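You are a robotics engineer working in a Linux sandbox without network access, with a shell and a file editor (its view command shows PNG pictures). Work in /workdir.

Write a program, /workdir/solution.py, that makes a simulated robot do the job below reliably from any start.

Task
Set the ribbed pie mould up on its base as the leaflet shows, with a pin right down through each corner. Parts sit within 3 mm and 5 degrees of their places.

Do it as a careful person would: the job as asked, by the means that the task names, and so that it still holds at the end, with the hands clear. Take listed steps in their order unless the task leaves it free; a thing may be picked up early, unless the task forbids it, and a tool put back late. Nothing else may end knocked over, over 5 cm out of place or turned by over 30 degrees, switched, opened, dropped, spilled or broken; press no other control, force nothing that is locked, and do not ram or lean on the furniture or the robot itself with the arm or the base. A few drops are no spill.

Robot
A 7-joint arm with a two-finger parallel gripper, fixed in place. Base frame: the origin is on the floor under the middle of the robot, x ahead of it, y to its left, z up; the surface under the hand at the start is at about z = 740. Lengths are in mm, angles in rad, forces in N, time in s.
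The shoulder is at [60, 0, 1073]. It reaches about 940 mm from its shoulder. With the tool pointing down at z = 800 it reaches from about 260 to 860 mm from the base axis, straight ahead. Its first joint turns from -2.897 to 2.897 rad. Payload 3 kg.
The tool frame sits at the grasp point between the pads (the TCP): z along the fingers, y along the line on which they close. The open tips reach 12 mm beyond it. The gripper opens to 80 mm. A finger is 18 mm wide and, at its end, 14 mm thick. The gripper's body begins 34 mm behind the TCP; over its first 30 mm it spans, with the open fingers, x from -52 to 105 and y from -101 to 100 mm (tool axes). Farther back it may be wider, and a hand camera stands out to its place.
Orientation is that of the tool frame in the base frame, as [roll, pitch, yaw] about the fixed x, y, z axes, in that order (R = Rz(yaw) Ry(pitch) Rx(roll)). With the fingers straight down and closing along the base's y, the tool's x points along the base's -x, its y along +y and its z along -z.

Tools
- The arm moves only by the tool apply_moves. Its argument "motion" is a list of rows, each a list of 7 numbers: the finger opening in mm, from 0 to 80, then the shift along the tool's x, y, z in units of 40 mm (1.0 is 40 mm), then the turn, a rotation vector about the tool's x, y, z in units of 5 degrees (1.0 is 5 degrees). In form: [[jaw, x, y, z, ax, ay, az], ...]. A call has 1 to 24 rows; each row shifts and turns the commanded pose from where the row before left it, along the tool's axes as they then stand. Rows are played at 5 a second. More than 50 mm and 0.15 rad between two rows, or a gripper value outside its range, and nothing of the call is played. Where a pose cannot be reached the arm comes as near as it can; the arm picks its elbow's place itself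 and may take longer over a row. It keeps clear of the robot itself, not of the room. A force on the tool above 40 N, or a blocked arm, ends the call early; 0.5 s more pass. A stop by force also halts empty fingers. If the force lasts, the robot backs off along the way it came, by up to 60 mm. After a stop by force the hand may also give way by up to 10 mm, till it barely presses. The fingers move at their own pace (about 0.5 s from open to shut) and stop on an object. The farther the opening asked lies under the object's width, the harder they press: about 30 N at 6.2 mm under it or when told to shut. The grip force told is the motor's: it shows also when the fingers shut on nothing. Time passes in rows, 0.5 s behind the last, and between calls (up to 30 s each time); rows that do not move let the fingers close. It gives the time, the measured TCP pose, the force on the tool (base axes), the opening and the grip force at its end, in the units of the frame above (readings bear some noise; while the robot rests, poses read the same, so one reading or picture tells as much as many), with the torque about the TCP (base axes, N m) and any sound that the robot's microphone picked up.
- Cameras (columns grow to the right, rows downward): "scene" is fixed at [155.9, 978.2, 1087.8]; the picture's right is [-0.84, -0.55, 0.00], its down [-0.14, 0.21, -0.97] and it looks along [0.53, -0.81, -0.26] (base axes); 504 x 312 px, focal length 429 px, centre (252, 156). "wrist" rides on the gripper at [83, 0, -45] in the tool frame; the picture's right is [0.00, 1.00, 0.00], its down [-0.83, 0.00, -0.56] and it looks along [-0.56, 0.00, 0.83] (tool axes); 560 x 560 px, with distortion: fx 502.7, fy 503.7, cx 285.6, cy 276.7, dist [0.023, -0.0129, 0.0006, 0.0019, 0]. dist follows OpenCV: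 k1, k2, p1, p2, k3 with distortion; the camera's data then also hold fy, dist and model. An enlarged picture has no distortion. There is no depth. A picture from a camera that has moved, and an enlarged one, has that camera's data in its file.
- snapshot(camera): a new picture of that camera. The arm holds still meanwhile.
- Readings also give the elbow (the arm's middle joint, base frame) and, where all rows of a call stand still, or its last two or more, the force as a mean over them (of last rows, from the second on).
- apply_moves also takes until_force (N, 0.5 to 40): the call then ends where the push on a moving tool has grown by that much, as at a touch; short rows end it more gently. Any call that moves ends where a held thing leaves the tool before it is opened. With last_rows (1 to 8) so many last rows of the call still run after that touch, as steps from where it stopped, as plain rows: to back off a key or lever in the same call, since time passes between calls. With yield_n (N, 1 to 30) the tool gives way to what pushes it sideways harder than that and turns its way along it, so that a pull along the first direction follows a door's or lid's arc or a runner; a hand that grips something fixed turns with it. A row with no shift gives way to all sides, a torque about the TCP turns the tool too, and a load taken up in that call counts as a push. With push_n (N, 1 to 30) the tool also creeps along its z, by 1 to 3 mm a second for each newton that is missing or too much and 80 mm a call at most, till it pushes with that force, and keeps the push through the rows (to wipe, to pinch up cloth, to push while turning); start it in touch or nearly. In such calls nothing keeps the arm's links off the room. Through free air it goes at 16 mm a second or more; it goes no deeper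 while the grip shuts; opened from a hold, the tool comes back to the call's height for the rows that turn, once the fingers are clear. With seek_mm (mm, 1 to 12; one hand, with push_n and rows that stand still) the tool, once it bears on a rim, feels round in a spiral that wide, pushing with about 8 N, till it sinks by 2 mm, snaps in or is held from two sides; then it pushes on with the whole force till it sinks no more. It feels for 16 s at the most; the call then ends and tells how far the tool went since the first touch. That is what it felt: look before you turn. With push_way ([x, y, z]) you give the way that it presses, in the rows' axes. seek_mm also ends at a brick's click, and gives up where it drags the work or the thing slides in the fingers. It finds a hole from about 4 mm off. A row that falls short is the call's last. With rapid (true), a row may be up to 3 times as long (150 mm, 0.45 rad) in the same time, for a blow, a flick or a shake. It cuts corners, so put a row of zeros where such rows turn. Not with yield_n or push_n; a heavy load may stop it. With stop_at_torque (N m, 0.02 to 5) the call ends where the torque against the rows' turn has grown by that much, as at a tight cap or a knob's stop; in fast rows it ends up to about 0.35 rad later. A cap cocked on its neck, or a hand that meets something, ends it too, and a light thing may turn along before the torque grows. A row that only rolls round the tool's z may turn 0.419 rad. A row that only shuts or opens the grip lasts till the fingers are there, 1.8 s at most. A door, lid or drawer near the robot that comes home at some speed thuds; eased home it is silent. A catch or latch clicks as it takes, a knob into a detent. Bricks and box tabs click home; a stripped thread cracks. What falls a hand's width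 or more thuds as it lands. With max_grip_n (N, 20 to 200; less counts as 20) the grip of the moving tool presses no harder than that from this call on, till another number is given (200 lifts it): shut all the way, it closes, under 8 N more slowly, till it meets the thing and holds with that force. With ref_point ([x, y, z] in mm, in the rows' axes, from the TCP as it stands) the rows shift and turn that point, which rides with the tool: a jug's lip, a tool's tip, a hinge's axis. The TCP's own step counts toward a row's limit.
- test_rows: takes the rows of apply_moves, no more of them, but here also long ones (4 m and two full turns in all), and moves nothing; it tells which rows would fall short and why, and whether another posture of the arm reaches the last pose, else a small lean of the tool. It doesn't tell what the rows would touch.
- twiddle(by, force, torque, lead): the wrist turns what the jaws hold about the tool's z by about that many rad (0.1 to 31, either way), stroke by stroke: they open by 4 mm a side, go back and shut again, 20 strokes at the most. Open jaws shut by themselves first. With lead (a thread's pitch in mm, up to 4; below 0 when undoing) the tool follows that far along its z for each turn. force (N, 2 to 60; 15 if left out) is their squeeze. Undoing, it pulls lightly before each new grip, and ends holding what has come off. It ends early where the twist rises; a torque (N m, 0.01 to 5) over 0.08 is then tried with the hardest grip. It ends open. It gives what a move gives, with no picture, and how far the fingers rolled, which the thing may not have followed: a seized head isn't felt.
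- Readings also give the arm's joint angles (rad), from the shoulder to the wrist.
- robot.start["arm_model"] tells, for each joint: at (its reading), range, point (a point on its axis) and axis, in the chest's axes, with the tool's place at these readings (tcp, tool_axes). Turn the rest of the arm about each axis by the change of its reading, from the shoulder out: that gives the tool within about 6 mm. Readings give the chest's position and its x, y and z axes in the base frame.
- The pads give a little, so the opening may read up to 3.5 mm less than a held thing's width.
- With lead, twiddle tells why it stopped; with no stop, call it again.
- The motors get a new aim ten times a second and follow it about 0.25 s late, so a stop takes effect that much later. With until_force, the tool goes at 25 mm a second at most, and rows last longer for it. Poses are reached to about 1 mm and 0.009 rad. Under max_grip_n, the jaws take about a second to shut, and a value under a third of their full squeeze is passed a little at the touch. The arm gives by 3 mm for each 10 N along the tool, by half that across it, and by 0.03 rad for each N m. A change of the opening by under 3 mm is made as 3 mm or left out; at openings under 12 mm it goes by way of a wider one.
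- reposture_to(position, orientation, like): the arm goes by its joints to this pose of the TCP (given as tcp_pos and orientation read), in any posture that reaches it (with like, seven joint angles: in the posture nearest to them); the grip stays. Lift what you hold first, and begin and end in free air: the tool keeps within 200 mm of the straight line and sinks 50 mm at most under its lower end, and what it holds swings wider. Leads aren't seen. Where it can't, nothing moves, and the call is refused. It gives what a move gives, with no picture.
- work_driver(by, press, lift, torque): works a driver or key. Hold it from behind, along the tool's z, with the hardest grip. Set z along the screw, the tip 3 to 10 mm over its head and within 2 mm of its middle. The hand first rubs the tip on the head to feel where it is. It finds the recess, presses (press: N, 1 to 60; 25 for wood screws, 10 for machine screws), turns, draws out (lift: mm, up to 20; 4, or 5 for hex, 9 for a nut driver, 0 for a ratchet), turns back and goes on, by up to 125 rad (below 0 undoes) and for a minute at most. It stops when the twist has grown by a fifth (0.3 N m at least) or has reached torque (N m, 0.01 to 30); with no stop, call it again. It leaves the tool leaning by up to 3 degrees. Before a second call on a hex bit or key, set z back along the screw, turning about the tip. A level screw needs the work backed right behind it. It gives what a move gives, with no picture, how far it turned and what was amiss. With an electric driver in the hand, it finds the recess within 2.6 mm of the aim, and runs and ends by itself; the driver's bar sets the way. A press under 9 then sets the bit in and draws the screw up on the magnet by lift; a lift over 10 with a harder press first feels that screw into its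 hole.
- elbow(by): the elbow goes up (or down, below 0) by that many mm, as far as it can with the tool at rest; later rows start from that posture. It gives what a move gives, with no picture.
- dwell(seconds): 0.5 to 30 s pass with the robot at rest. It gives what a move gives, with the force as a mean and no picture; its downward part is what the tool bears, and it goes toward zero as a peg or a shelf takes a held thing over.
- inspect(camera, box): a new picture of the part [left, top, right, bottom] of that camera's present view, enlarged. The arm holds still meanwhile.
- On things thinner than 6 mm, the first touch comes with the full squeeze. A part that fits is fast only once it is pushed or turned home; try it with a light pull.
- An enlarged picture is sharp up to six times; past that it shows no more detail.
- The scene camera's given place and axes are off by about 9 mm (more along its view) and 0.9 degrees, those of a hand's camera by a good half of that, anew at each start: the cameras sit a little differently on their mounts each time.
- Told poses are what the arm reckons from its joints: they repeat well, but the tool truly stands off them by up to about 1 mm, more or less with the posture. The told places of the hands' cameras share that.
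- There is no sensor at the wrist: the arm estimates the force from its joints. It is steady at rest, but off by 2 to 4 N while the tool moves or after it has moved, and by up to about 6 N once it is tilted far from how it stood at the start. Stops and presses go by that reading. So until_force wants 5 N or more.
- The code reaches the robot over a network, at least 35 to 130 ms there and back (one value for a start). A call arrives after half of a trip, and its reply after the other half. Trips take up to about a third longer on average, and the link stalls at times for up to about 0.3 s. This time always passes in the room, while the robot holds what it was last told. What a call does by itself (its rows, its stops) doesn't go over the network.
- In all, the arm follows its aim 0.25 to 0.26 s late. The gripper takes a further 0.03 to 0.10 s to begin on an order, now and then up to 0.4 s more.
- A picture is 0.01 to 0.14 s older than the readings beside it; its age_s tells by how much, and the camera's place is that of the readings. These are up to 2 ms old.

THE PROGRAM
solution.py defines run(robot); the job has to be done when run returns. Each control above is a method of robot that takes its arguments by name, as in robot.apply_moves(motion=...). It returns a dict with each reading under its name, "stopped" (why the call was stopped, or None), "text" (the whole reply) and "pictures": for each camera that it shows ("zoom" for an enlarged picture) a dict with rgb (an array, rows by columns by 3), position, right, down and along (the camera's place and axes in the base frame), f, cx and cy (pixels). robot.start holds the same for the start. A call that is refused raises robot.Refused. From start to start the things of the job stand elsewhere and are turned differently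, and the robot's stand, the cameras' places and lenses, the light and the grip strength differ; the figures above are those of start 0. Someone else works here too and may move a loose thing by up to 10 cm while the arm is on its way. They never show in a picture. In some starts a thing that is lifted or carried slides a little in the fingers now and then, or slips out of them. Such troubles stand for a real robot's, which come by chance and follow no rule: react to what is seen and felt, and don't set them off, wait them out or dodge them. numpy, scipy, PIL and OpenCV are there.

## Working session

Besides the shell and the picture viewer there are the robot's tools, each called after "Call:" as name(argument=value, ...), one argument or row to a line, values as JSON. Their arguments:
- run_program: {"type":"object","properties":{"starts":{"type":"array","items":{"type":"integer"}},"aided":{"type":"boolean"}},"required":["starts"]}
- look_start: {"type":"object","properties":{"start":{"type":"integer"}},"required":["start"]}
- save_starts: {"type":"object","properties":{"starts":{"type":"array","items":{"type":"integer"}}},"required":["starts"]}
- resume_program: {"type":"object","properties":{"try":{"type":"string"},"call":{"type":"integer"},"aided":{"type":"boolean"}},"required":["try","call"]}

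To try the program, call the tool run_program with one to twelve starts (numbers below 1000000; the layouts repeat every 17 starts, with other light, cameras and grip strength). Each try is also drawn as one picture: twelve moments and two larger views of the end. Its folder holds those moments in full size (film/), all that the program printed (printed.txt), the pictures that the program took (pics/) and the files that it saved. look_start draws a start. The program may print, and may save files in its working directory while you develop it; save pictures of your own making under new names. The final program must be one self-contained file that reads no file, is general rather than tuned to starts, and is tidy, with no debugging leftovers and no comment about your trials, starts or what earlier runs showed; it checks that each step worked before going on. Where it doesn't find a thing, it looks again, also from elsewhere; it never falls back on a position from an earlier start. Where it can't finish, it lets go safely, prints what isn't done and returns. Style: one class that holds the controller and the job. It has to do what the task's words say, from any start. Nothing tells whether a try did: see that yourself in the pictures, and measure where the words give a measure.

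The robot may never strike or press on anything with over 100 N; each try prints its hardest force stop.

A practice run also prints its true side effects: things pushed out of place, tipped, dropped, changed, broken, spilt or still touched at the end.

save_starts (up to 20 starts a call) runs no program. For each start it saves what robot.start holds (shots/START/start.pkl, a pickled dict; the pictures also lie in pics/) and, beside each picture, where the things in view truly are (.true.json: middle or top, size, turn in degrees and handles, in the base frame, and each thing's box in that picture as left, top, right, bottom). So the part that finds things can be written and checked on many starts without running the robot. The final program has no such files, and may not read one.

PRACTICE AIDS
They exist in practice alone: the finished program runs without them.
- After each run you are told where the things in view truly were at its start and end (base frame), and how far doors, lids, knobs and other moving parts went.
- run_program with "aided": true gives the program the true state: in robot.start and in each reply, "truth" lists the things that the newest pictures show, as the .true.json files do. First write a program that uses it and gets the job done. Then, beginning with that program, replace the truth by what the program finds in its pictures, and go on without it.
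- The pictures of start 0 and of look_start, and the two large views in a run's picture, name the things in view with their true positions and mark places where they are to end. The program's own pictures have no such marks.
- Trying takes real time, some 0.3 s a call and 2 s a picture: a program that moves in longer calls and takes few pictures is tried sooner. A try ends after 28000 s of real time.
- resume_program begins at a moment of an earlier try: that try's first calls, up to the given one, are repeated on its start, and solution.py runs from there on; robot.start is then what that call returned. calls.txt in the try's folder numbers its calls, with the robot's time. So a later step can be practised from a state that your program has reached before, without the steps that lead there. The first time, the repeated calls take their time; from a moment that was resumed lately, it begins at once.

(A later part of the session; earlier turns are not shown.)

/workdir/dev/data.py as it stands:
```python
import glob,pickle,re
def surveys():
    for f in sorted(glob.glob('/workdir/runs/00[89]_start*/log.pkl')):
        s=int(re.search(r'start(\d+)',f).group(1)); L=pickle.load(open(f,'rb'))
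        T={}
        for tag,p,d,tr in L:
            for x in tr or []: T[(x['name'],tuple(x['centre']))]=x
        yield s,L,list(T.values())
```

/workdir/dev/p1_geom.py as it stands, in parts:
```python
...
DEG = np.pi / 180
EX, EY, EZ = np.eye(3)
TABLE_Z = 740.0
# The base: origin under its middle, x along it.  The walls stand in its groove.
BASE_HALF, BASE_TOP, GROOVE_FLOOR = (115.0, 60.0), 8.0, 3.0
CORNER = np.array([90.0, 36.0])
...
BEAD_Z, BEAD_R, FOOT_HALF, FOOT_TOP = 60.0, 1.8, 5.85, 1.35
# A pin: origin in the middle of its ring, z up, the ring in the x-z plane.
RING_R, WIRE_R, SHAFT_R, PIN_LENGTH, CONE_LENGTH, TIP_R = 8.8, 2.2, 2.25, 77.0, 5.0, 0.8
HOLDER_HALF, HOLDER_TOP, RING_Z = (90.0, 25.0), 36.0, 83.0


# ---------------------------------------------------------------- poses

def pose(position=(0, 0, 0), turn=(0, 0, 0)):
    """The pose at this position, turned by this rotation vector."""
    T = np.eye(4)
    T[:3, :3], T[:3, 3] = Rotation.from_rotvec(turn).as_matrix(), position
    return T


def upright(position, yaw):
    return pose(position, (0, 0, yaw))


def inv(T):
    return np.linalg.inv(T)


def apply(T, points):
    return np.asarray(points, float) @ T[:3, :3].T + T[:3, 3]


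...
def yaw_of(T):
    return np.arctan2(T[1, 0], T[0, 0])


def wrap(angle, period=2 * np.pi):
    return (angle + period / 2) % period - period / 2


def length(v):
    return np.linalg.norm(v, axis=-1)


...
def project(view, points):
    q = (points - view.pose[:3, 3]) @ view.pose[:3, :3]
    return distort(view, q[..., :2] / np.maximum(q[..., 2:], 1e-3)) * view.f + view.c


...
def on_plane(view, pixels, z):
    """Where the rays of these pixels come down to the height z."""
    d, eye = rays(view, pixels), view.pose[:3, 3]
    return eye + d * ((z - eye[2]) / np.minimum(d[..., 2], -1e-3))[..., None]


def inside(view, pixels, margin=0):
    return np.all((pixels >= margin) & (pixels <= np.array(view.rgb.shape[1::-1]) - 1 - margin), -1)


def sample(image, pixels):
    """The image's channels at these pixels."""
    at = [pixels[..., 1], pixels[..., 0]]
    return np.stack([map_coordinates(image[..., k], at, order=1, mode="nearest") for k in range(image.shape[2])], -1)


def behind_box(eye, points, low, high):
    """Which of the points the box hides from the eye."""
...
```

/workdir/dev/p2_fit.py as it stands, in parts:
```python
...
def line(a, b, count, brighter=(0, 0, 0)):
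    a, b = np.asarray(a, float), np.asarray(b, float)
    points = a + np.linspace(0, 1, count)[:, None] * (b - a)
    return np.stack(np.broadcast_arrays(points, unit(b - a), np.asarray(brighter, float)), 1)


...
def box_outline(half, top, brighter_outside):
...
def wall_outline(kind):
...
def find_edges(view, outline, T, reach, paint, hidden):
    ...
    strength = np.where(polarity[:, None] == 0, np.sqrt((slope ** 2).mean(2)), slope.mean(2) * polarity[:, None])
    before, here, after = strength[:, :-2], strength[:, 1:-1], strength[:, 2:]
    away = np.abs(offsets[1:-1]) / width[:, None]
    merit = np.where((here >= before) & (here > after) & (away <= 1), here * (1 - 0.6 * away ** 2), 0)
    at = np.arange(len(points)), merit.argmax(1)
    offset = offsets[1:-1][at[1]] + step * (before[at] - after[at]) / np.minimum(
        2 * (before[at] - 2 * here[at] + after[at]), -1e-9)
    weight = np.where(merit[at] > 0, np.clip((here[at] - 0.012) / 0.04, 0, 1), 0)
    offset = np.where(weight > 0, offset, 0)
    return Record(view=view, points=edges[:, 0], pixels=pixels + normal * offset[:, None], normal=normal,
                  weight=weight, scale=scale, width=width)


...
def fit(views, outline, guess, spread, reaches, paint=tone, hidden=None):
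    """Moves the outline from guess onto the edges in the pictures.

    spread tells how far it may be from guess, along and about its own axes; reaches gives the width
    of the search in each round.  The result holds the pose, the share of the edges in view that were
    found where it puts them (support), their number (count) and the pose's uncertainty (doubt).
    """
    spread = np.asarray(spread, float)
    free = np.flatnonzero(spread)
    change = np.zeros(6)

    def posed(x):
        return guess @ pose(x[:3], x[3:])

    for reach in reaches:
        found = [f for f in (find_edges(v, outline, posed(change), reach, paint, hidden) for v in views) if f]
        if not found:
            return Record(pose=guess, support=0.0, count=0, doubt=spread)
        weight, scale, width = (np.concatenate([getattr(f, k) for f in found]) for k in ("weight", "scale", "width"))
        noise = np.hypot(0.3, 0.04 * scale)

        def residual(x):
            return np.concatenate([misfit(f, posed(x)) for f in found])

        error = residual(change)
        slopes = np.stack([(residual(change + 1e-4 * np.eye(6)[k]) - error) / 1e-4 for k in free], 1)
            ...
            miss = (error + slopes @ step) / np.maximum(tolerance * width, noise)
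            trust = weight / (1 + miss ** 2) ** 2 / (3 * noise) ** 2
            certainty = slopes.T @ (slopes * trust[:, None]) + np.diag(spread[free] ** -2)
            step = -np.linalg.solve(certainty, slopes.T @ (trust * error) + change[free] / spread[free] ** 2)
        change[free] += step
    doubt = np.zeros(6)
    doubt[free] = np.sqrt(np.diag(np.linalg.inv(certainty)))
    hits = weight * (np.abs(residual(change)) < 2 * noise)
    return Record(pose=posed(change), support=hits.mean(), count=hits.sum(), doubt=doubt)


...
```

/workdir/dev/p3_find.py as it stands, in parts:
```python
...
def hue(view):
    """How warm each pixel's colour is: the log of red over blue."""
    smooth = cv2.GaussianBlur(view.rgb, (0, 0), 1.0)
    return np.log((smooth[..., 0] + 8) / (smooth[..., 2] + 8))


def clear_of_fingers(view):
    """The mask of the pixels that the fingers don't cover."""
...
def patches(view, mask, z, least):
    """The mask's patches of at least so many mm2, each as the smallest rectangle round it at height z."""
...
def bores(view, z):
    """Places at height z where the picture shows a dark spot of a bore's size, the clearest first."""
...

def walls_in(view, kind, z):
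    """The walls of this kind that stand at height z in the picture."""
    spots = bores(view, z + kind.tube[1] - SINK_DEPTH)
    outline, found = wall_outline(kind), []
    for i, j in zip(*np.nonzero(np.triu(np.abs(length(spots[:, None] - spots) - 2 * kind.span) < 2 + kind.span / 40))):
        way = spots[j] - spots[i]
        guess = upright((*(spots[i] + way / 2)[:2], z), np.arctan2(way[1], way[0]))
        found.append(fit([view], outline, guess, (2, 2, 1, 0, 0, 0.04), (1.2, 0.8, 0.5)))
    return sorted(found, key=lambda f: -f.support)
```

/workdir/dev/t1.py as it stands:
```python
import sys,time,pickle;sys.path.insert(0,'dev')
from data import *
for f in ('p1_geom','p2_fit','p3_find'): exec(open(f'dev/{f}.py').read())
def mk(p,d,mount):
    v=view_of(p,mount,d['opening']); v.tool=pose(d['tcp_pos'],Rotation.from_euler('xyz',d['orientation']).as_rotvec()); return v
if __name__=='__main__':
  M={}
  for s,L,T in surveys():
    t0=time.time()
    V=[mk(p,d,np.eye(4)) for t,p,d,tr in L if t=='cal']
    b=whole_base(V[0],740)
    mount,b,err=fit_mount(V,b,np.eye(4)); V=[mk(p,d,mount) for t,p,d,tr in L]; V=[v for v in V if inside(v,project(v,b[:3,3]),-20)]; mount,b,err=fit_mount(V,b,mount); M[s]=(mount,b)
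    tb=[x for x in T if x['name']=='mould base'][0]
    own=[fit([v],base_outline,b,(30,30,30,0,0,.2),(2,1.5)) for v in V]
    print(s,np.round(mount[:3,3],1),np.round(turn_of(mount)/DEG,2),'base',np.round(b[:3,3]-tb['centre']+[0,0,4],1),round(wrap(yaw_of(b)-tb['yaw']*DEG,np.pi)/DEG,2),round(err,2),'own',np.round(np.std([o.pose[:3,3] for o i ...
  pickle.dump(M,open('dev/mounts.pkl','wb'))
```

View /workdir/pics/b.png

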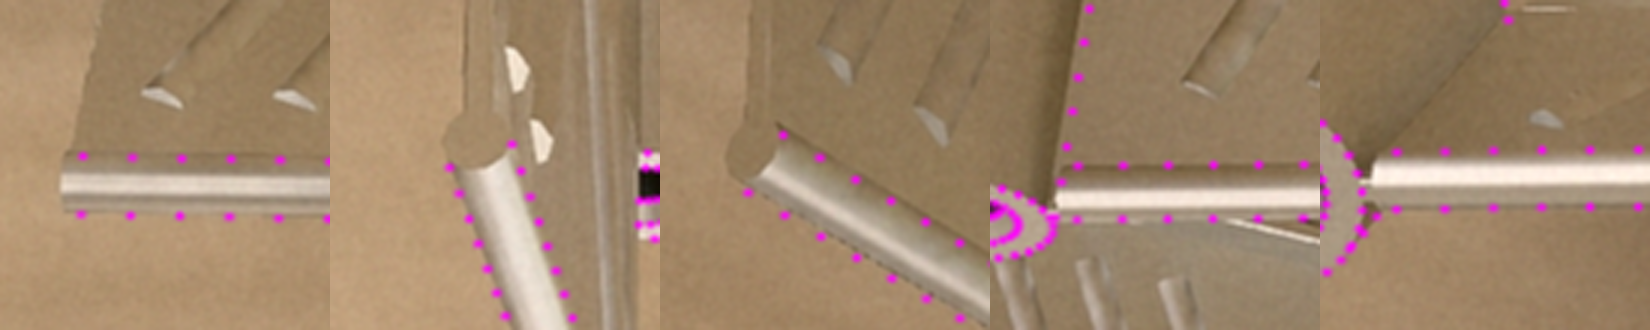

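```bash
cd /workdir; python3 - <<'EOF'
s=open('dev/p1_geom.py').read()
s=s.replace('BASE_HALF, BASE_TOP, GROOVE_FLOOR = (115.0, 60.0)','BASE_HALF, BASE_TOP, GROOVE_FLOOR = (114.8, 59.8)').replace('60.0, 1.8, 5.85','59.85, 1.8, 5.85')
s=s.replace("HOLDER_HALF, HOLDER_TOP, RING_Z = (90.0, 25.0), 36.0, 83.0\n","""HOLDER_HALF, HOLDER_TOP, RING_Z = (90.0, 25.0), 36.0, 83.0
HOLDER_HOLES = (-67.5, -22.5, 22.5, 67.5)
# The leaflet: origin in the middle of its lower edge, y toward its back, to which it leans.
SHEET_HALF, SHEET_HEIGHT, SHEET_LEAN = 210.0, 297.0, 26.8 * DEG
""")
open('dev/p1_geom.py','w').write(s)
s=open('dev/p2_fit.py').read()
s=s.replace("""    offset = np.where(weight > 0, offset, 0)
    return Record(view=view, points=edges[:, 0], pixels=pixels + normal * offset[:, None], normal=normal,
                  weight=weight, scale=scale, width=width)
""","""    pixels = pixels + normal * np.where(weight > 0, offset, 0)[:, None]
    tangent = normal @ [[0, 1], [-1, 0]]
    lengthwise = np.sqrt(((sample(paint(view), pixels + tangent) - sample(paint(view), pixels - tangent)) ** 2).mean(1))
    weight *= np.clip(2 - 2.5 * lengthwise / np.maximum(here[at], 1e-6) / 2, 0, 1)
    return Record(view=view, points=edges[:, 0], pixels=pixels, normal=normal, weight=weight, scale=scale, width=width)
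""")
s=s.replace("return Record(pose=guess, support=0.0, count=0, doubt=spread)","return Record(pose=guess, points=np.zeros((0, 3)), hits=np.zeros(0), support=0.0, doubt=spread)")
s=s.replace("return Record(pose=posed(change), support=hits.mean(), count=hits.sum(), doubt=doubt)","return Record(pose=posed(change), points=np.concatenate([f.points for f in found]), hits=hits,\n                  support=hits.mean(), doubt=doubt)")
s=s.replace("""The result holds the pose, the share of the edges in view that were
    found where it puts them (support), their number (count) and the pose's uncertainty (doubt).""","""The result holds the pose and its uncertainty (doubt), the outline's
    points that are in view, how well each was found there (hits) and the mean of that (support).""")
open('dev/p2_fit.py','w').write(s)
s=open('dev/p3_find.py').read()
s=s[:s.index('def walls_in')]+'''def wall_likeness(kind, fits):
    """From 0 to 1, how well the fits show each piece of a wall: both mouths, both halves of the bead, the foot."""
    x, z = np.concatenate([f.points for f in fits]).T[::2]
    hits = np.concatenate([f.hits for f in fits])
    mouth, bead = (np.abs(x) > kind.half + 0.1) & (z > kind.tube[1] - 1.4 * SINK_DEPTH + 0.3), (np.abs(x) < kind.half) & (z > 55)
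    pieces = [mouth & (x < 0), mouth & (x > 0), bead & (x < 0), bead & (x > 0), (np.abs(x) <= kind.half) & (z < 5)]
    return np.array([hits[piece].sum() / (piece.sum() + 4) for piece in pieces])


def walls_in(views, kind, z, leaflet):
    """The walls of this kind that may stand at height z in these pictures, the likeliest first."""
    spots = [(spot, view) for view in views for spot in bores(view, z + kind.tube[1] - SINK_DEPTH)
             if not behind_leaflet(leaflet, view, spot)]
    places = np.array([spot for spot, _ in spots]).reshape(-1, 3)
    outline, found = wall_outline(kind), []
    apart = np.abs(length(places[:, None] - places) - 2 * kind.span)
    for i, j in zip(*np.nonzero(np.triu(apart < 2 + kind.span / 40))):
        way = places[j] - places[i]
        guess = upright((*(places[i] + way / 2)[:2], z), np.arctan2(way[1], way[0]))
        pair = [spots[i][1]] if spots[i][1] is spots[j][1] else [spots[i][1], spots[j][1]]
        fits = [fit([view], outline, guess, (1.5, 1.5, 0.5, 0, 0, 0.02), (1.2, 0.7)) for view in pair]
        parts = wall_likeness(kind, fits)
        found.append(Record(kind=kind, pose=guess, parts=parts, likeness=np.prod(parts + 0.03) ** 0.2))
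    return sorted(found, key=lambda wall: -wall.likeness)


def table_colour(view):
    """The usual (warmth, light) of a picture that shows mostly the table."""
    light = view.rgb.mean(2)
    bright = light > np.percentile(light, 40)
    return np.median(hue(view)[bright]), np.median(light[bright])


def behind_leaflet(leaflet, view, points):
    if leaflet is None:
        return np.zeros(np.shape(points)[:-1], bool)
    to_sheet = inv(leaflet @ pose(turn=(-SHEET_LEAN, 0, 0)))
    return behind_box(apply(to_sheet, view.pose[:3, 3]), apply(to_sheet, points),
                      (-SHEET_HALF, -3, -3), (SHEET_HALF, 3, SHEET_HEIGHT))


def leaflet_in(views, warmth):
    """The leaflet's pose: a straight border from table to paper, with print on the paper behind it."""
    best, best_score = None, 0
    grid = np.stack(np.meshgrid(np.arange(-210, 211, 6.0), [0], np.arange(20, 130, 6.0)), -1).reshape(-1, 3)
    rim = line((-600, 0, 0), (600, 0, 0), 241)[:, 0]
    maps = []
    for view in views:
        light, pale = cv2.GaussianBlur(view.rgb.mean(2), (0, 0), 1), hue(view) < warmth - 0.13
        top = np.percentile(light, 90)
        maps.append(np.stack([pale & (light > 0.7 * top), ~pale, light < 0.4 * top, clear_of_fingers(view)], -1).astype(np.float32))

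    def shares(points):
        """How much of paper, table and print the pictures show at these points."""
        total = np.zeros(points.shape[:-1] + (4,))
        for view, kinds in zip(views, maps):
            pixels = project(view, points)
            seen = sample(kinds, pixels)
            total += seen * (seen[..., 3:] * inside(view, pixels)[..., None])
        return np.moveaxis(total[..., :3] / np.maximum(total[..., 3:], 1), -1, 0)

    for view, kinds in zip(views, maps):
        paper = cv2.morphologyEx((kinds[..., 0] * kinds[..., 3]).astype(np.uint8), cv2.MORPH_OPEN, np.ones((3, 3)))
        lines = cv2.HoughLinesP(cv2.Canny(paper * 255, 50, 100), 1, 0.5 * DEG, 70, minLineLength=130, maxLineGap=12)
        for ends in [] if lines is None else lines.reshape(-1, 2, 2)[:12]:
            a, b = on_plane(view, ends, TABLE_Z)
            if np.cross(b - a, view.pose[:3, 3] - a)[2] > 0:
                a, b = b, a
            T = upright((a + b) / 2, np.arctan2(*(b - a)[1::-1]))
            sheet = T @ pose(turn=(-SHEET_LEAN, 0, 0))
            border = shares(apply(sheet, rim + 5 * EZ))[0] * shares(apply(T, rim - 8 * EY))[1]
            run = np.convolve(border, np.ones(85), "same")
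            middle = rim[np.flatnonzero(run >= run.max() - 0.5)].mean(0)
            paper_share, _, print_share = shares(apply(sheet, grid + middle)).mean(1)
            score = run.max() / 85 * min(paper_share / 0.4, 1) * min(print_share / 0.08, 1)
            if score > best_score:
                best, best_score = T @ pose(middle), score
    return (best, best_score)


def orange(view):
    """A picture that is bright where the colour is as strong as that of the holder's wood or of brass."""
    if not hasattr(view, "orange"):
        smooth = cv2.GaussianBlur(view.rgb, (0, 0), 0.8)
        view.orange = ((smooth[..., 0] - smooth[..., 2]) / (smooth[..., 0] + smooth[..., 2] + 20))[..., None]
    return view.orange


holder_outline = box_outline(HOLDER_HALF, HOLDER_TOP, -1)


def holders_in(view, warmth, z):
    """The fits of the pin holder to the orange patches of the picture."""
    found = []
    red, green = np.moveaxis(cv2.GaussianBlur(view.rgb[..., :2], (0, 0), 1), -1, 0)
    for patch in patches(view, (hue(view) > warmth + 0.45) & (green > 0.42 * red), z + 0.7 * HOLDER_TOP, 5000):
        if 150 < patch.size[0] < 240 and patch.size[1] < 130:
            patch.pose[2, 3] = z
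            found.append(fit([view], holder_outline, patch.pose, (20, 20, 1, 0, 0, 0.2), (25, 15, 8, 3, 1.5), orange))
    return found
'''
open('dev/p3_find.py','w').write(s)
EOF
python3 dev/t1.py | cut -c1-100 | head -5
cat > dev/t2.py <<'EOF'
import sys;sys.path.insert(0,'dev')
from t1 import *
M=pickle.load(open('dev/mounts.pkl','rb'))
for s,L,T in surveys():
    mount,b=M[s]; t0=time.time(); out={}; false=[]
    V=[mk(p,d,mount) for t,p,d,tr in L]; warmth=table_colour(V[1])[0]
    lf,sc=leaflet_in(V[6:],warmth); tl=[x for x in T if x['name']=='leaflet']
    msg=f'{s} leaf {sc:.2f} '
    if tl and lf is not None:
        Tl=upright(tl[0]['centre'],tl[0]['yaw']*DEG)@pose((0,-96.5,-133)); D=inv(Tl)@lf; msg+=f'{np.round(D[:2,3])} {yaw_of(D)/DEG:.1f}'
    th=[x for x in T if x['name']=='pin holder'][0]
    H=sorted([f for v in V for f in holders_in(v,warmth,b[2,3])],key=lambda f:-f.hits.sum())
    msg+=' holder '+' '.join(f"{f.support:.2f}/{length(f.pose[:2,3]-th['centre'][:2]):.0f}" for f in H[:4])
    t1_=time.time()
    for kind in (END,SIDE):
        tt=[x for x in T if x['name']=='mould '+kind.name]
        for f in walls_in(V[6:],kind,b[2,3],lf):
            e=[(length(f.pose[:2,3]-x['centre'][:2]),abs(wrap(yaw_of(f.pose)-x['yaw']*DEG,np.pi))/DEG) for x in tt]; i=np.argmin([a for a,_ in e])
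            if e[i][0]<4 and e[i][1]<3: out.setdefault((kind.name,int(i)),[]).append(round(float(f.likeness),2))
            else: false.append((round(float(f.likeness),2),kind.name,int(e[i][0])))
    print(msg,round(t1_-t0,1),round(time.time()-t1_,1),[max(out.get((n,i),[0])) for n in('end','side') for i in(0,1)],len(false),sorted(false)[::-1][:2])
EOF
python3 dev/t2.py
```

```text
119 [-3.  -2.3 -1.9] [-0.19  0.43 -0.04] base [ 1.8  0.1 -0.2] -0.18 0.29 own [0.32 0.16 0.51] 0.98 
120 [ -2.9  -1.1 -10.5] [-0.22  0.62 -0.5 ] base [-0.5  0.3 -0.2] 0.15 0.68 own [1.1  0.5  0.96] 0.9
121 [ 0.6 -4.6 -2.1] [ 0.27 -0.2   0.02] base [-0.9 -0.5 -2.1] -0.32 0.46 own [0.52 0.39 0.68] 0.98 
122 [  1.3  -4.5 -11. ] [-0.27  0.36 -0.12] base [ 0.7 -0.1 -1.3] -0.17 0.32 own [0.25 0.19 0.48] 0.
123 [ 0.7 -2.9 -6.1] [-0.13  0.16  0.24] base [-0.5 -1.1 -0.9] 0.51 0.37 own [0.39 0.26 0.45] 0.96 0
119 leaf 1.00 [1. 3.] 0.2 holder 0.77/3 0.59/1 0.90/2 0.5 2.3 [0.19, 0.15, 0.54, 0.5] 38 [(0.15, 'end', 152), (0.14, 'side', 453)]
120 leaf 0.99  holder 0.78/3 0.87/2 0.39/767 0.4 2.6 [0.51, 0.16, 0.42, 0.52] 52 [(0.18, 'end', 7), (0.15, 'side', 177)]
121 leaf 1.00 [-0.  2.] -0.0 holder 0.81/0 0.78/1 0.84/2 0.56/1 0.4 2.1 [0.48, 0.16, 0.56, 0.48] 28 [(0.13, 'end', 152), (0.12, 'side', 431)]
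122 leaf 1.00 [-1.  3.] 0.1 holder 0.89/2 0.58/1 0.3 6.2 [0.3, 0.27, 0.54, 0.55] 310 [(0.24, 'side', 10), (0.17, 'side', 95)]
123 leaf 1.00 [-2.  4.] 0.2 holder 0.76/0 0.91/2 0.64/1 0.40/44 0.5 1.9 [0.45, 0.13, 0.52, 0.55] 15 [(0.13, 'end', 341), (0.12, 'side', 481)]
124 leaf 1.00 [-3.  1.] 0.5 holder 0.74/1 0.73/2 0.69/2 0.4 2.0 [0.15, 0.48, 0.45, 0.55] 25 [(0.2, 'side', 29), (0.19, 'side', 29)]
125 leaf 0.98 [-3.  4.] 0.4 holder 0.73/1 0.77/2 0.79/2 0.78/2 0.5 2.5 [0.22, 0.38, 0.56, 0.61] 38 [(0.14, 'side', 308), (0.14, 'side', 247)]
126 leaf 1.00 [-1.  0.] 0.3 holder 0.84/1 0.75/1 0.90/0 0.4 4.5 [0.3, 0.57, 0.5, 0.52] 195 [(0.15, 'end', 301), (0.15, 'end', 300)]
127 leaf 1.00 [2. 0.] 0.0 holder 0.83/1 0.82/3 0.51/2 0.4 2.4 [0.34, 0.37, 0.55, 0.54] 47 [(0.15, 'side', 332), (0.14, 'side', 497)]
128 leaf 0.99  holder 0.79/1 0.86/2 0.74/1 0.78/2 0.4 2.3 [0.38, 0.18, 0.55, 0.58] 20 [(0.14, 'end', 194), (0.12, 'end', 203)]
129 leaf 1.00 [-2.  4.] -0.1 holder 0.87/2 0.57/2 0.4 3.0 [0.15, 0.24, 0.55, 0.53] 83 [(0.21, 'end', 11), (0.2, 'end', 11)]
130 leaf 1.00 [-1.  5.] -0.5 holder 0.76/1 0.71/1 0.4 3.1 [0.4, 0.28, 0.54, 0.5] 81 [(0.18, 'end', 343), (0.16, 'end', 522)]
131 leaf 0.80 [3. 5.] 0.1 holder 0.84/2 0.85/2 0.4 2.1 [0.23, 0.16, 0.52, 0] 25 [(0.21, 'side', 34), (0.12, 'end', 189)]
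132 leaf 1.00 [-1.  4.] -0.0 holder 0.81/1 0.78/1 0.63/1 0.02/98 0.4 2.6 [0.15, 0.14, 0.5, 0.54] 66 [(0.16, 'side', 325), (0.15, 'end', 9)]
133 leaf 0.99 [-3.  5.] -0.5 holder 0.73/1 0.96/2 0.4 2.0 [0.32, 0.47, 0.58, 0.47] 20 [(0.19, 'side', 12), (0.16, 'side', 83)]
134 leaf 1.00 [-3.  3.] 0.3 holder 0.72/2 0.70/4 0.62/4 0.21/43 0.4 2.2 [0.2, 0.39, 0.38, 0.5] 41 [(0.14, 'end', 9), (0.11, 'side', 325)]
135 leaf 0.99 [-2.  4.] -0.1 holder 0.71/1 0.78/2 0.67/0 0.13/29 0.4 2.2 [0.44, 0.29, 0.57, 0.6] 34 [(0.16, 'end', 9), (0.14, 'side', 392)]
```

```bash
cd /workdir; ls; ls dev runs; cat dev/p1_geom.py
```

```text
dev
pics
runs
shots
solution.py
start0
dev:
cal0.npy
cal0.py
collect.py
data.py
dims.py
dims2.py
explore_base.py
meas.py
mont.py
mounts.pkl
p1_geom.py
p2_fit.py
p3_find.py
t1.py
t2.py
vis0.py

runs:
002_start0
003_start0
004_start0
005_start0
007_start0
008_start119
008_start120
008_start121
008_start122
008_start123
008_start124
008_start125
008_start126
008_start127
009_start128
009_start129
009_start130
009_start131
009_start132
009_start133
009_start134
009_start135
"""Sets the ribbed pie mould up on its base: two ends, two sides, then a pin through each corner.

Everything is measured with the hand camera, by fitting the edges of the known parts to its
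pictures.  Lengths are in mm and angles in rad; a pose is a 4 x 4 matrix in the base frame.
"""
from types import SimpleNamespace as Record

import cv2
import numpy as np
from scipy.ndimage import gaussian_filter1d, map_coordinates
from scipy.optimize import least_squares
from scipy.spatial.transform import Rotation

DEG = np.pi / 180
EX, EY, EZ = np.eye(3)
TABLE_Z = 740.0

# The base: origin under its middle, x along it.  The walls stand in its groove.
BASE_HALF, BASE_TOP, GROOVE_FLOOR = (114.8, 59.8), 8.0, 3.0
CORNER = np.array([90.0, 36.0])
# A wall: origin under the middle of its foot, x along it, a hinge tube at each end.
END = Record(name="end", span=36.0, half=28.7, tube=(0.0, 29.5))
SIDE = Record(name="side", span=90.0, half=82.9, tube=(30.6, 61.8))
TUBE_R, SINK_R, BORE_R, SINK_DEPTH = 6.5, 4.25, 3.0, 1.25
BEAD_Z, BEAD_R, FOOT_HALF, FOOT_TOP = 59.85, 1.8, 5.85, 1.35
# A pin: origin in the middle of its ring, z up, the ring in the x-z plane.
RING_R, WIRE_R, SHAFT_R, PIN_LENGTH, CONE_LENGTH, TIP_R = 8.8, 2.2, 2.25, 77.0, 5.0, 0.8
HOLDER_HALF, HOLDER_TOP, RING_Z = (90.0, 25.0), 36.0, 83.0
HOLDER_HOLES = (-67.5, -22.5, 22.5, 67.5)
# The leaflet: origin in the middle of its lower edge, y toward its back, to which it leans.
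SHEET_HALF, SHEET_HEIGHT, SHEET_LEAN = 210.0, 297.0, 26.8 * DEG


# ---------------------------------------------------------------- poses

def pose(position=(0, 0, 0), turn=(0, 0, 0)):
    """The pose at this position, turned by this rotation vector."""
    T = np.eye(4)
    T[:3, :3], T[:3, 3] = Rotation.from_rotvec(turn).as_matrix(), position
    return T


def upright(position, yaw):
    return pose(position, (0, 0, yaw))


def inv(T):
    return np.linalg.inv(T)


def apply(T, points):
    return np.asarray(points, float) @ T[:3, :3].T + T[:3, 3]


def shifted(T, by):
    return pose(by) @ T


def turn_of(T):
    return Rotation.from_matrix(T[:3, :3]).as_rotvec()


def yaw_of(T):
    return np.arctan2(T[1, 0], T[0, 0])


def wrap(angle, period=2 * np.pi):
    return (angle + period / 2) % period - period / 2


def length(v):
    return np.linalg.norm(v, axis=-1)


def unit(v):
    return v / np.maximum(length(v), 1e-9)[..., None]


def level(angle):
    """The level unit vector in this direction."""
    return np.array([np.cos(angle), np.sin(angle), 0.0])


def hand(position, heading, pitch=0.0, roll=0.0):
    """The tool pointing down with its camera facing along heading; pitch turns the view downward."""
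    return upright(position, heading) @ pose(turn=(0, np.pi, 0)) @ pose(turn=(roll, 0, 0)) @ pose(turn=(0, pitch, 0))


def lean_and_heading(T):
    """Splits a tool pose into its lean from straight down (a rotation vector) and its heading."""
    axis = np.cross(-EZ, T[:3, 2])
    lean = unit(axis) * np.arctan2(length(axis), -T[2, 2])
    return lean, wrap(yaw_of(pose(turn=-lean) @ T) + np.pi)


# ---------------------------------------------------------------- camera

def view_of(picture, mount, opening):
    """A picture with its lens and its pose: the told one, corrected by mount."""
    told = pose(picture["position"], Rotation.from_matrix(
        np.column_stack([picture["right"], picture["down"], picture["along"]])).as_rotvec())
    return Record(rgb=np.asarray(picture["rgb"], np.float32), told=told, pose=told @ mount, opening=opening,
                  f=np.array([picture["f"], picture.get("fy", picture["f"])]),
                  c=np.array([picture["cx"], picture["cy"]]) - 0.5,
                  dist=np.asarray(picture.get("dist", np.zeros(5)), float))


def distort(view, q):
    k1, k2, p1, p2, k3 = view.dist
    x, y = np.moveaxis(np.clip(q, -1.2, 1.2), -1, 0)
    r2 = x * x + y * y
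    gain = r2 * (k1 + r2 * (k2 + r2 * k3))
    return q + np.stack([x * gain + 2 * p1 * x * y + p2 * (r2 + 2 * x * x),
                         y * gain + p1 * (r2 + 2 * y * y) + 2 * p2 * x * y], -1)


def project(view, points):
    q = (points - view.pose[:3, 3]) @ view.pose[:3, :3]
    return distort(view, q[..., :2] / np.maximum(q[..., 2:], 1e-3)) * view.f + view.c


def rays(view, pixels):
    seen = (np.asarray(pixels, float) - view.c) / view.f
    q = seen
    for _ in range(4):
        q = q + seen - distort(view, q)
    return unit(np.concatenate([q, np.ones_like(q[..., :1])], -1) @ view.pose[:3, :3].T)


def on_plane(view, pixels, z):
    """Where the rays of these pixels come down to the height z."""
    d, eye = rays(view, pixels), view.pose[:3, 3]
    return eye + d * ((z - eye[2]) / np.minimum(d[..., 2], -1e-3))[..., None]


def inside(view, pixels, margin=0):
    return np.all((pixels >= margin) & (pixels <= np.array(view.rgb.shape[1::-1]) - 1 - margin), -1)


def sample(image, pixels):
    """The image's channels at these pixels."""
    at = [pixels[..., 1], pixels[..., 0]]
    return np.stack([map_coordinates(image[..., k], at, order=1, mode="nearest") for k in range(image.shape[2])], -1)


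def behind_box(eye, points, low, high):
    """Which of the points the box hides from the eye."""
    d = points - eye
    d = np.where(np.abs(d) < 1e-9, 1e-9, d)
    a, b = (np.asarray(low) - eye) / d, (np.asarray(high) - eye) / d
    enter, leave = np.minimum(a, b).max(-1), np.maximum(a, b).min(-1)
    return (enter < leave) & (enter < 1) & (leave > 0)


def finger_boxes(opening):
    """The fingers as boxes (low corner, high corner) in the tool frame."""
    y = opening / 2
    parts = [((-10, y, -8), (10, y + 15, 12)), ((-12, y, -20), (12, y + 22, -8)), ((-13, y, -40), (13, y + 28, -20))]
    return parts + [((lo[0], -hi[1], lo[2]), (hi[0], -lo[1], hi[2])) for lo, hi in parts]


def behind_fingers(view, points):
    to_tool = inv(view.tool)
    eye, points = apply(to_tool, view.pose[:3, 3]), apply(to_tool, points)
    hidden = np.zeros(points.shape[:-1], bool)
    for low, high in finger_boxes(view.opening):
        hidden |= behind_box(eye, points, np.array(low) - (1.5, 0.3, 1.5), np.array(high) + (1.5, 0.3, 1.5))
    return hidden
```

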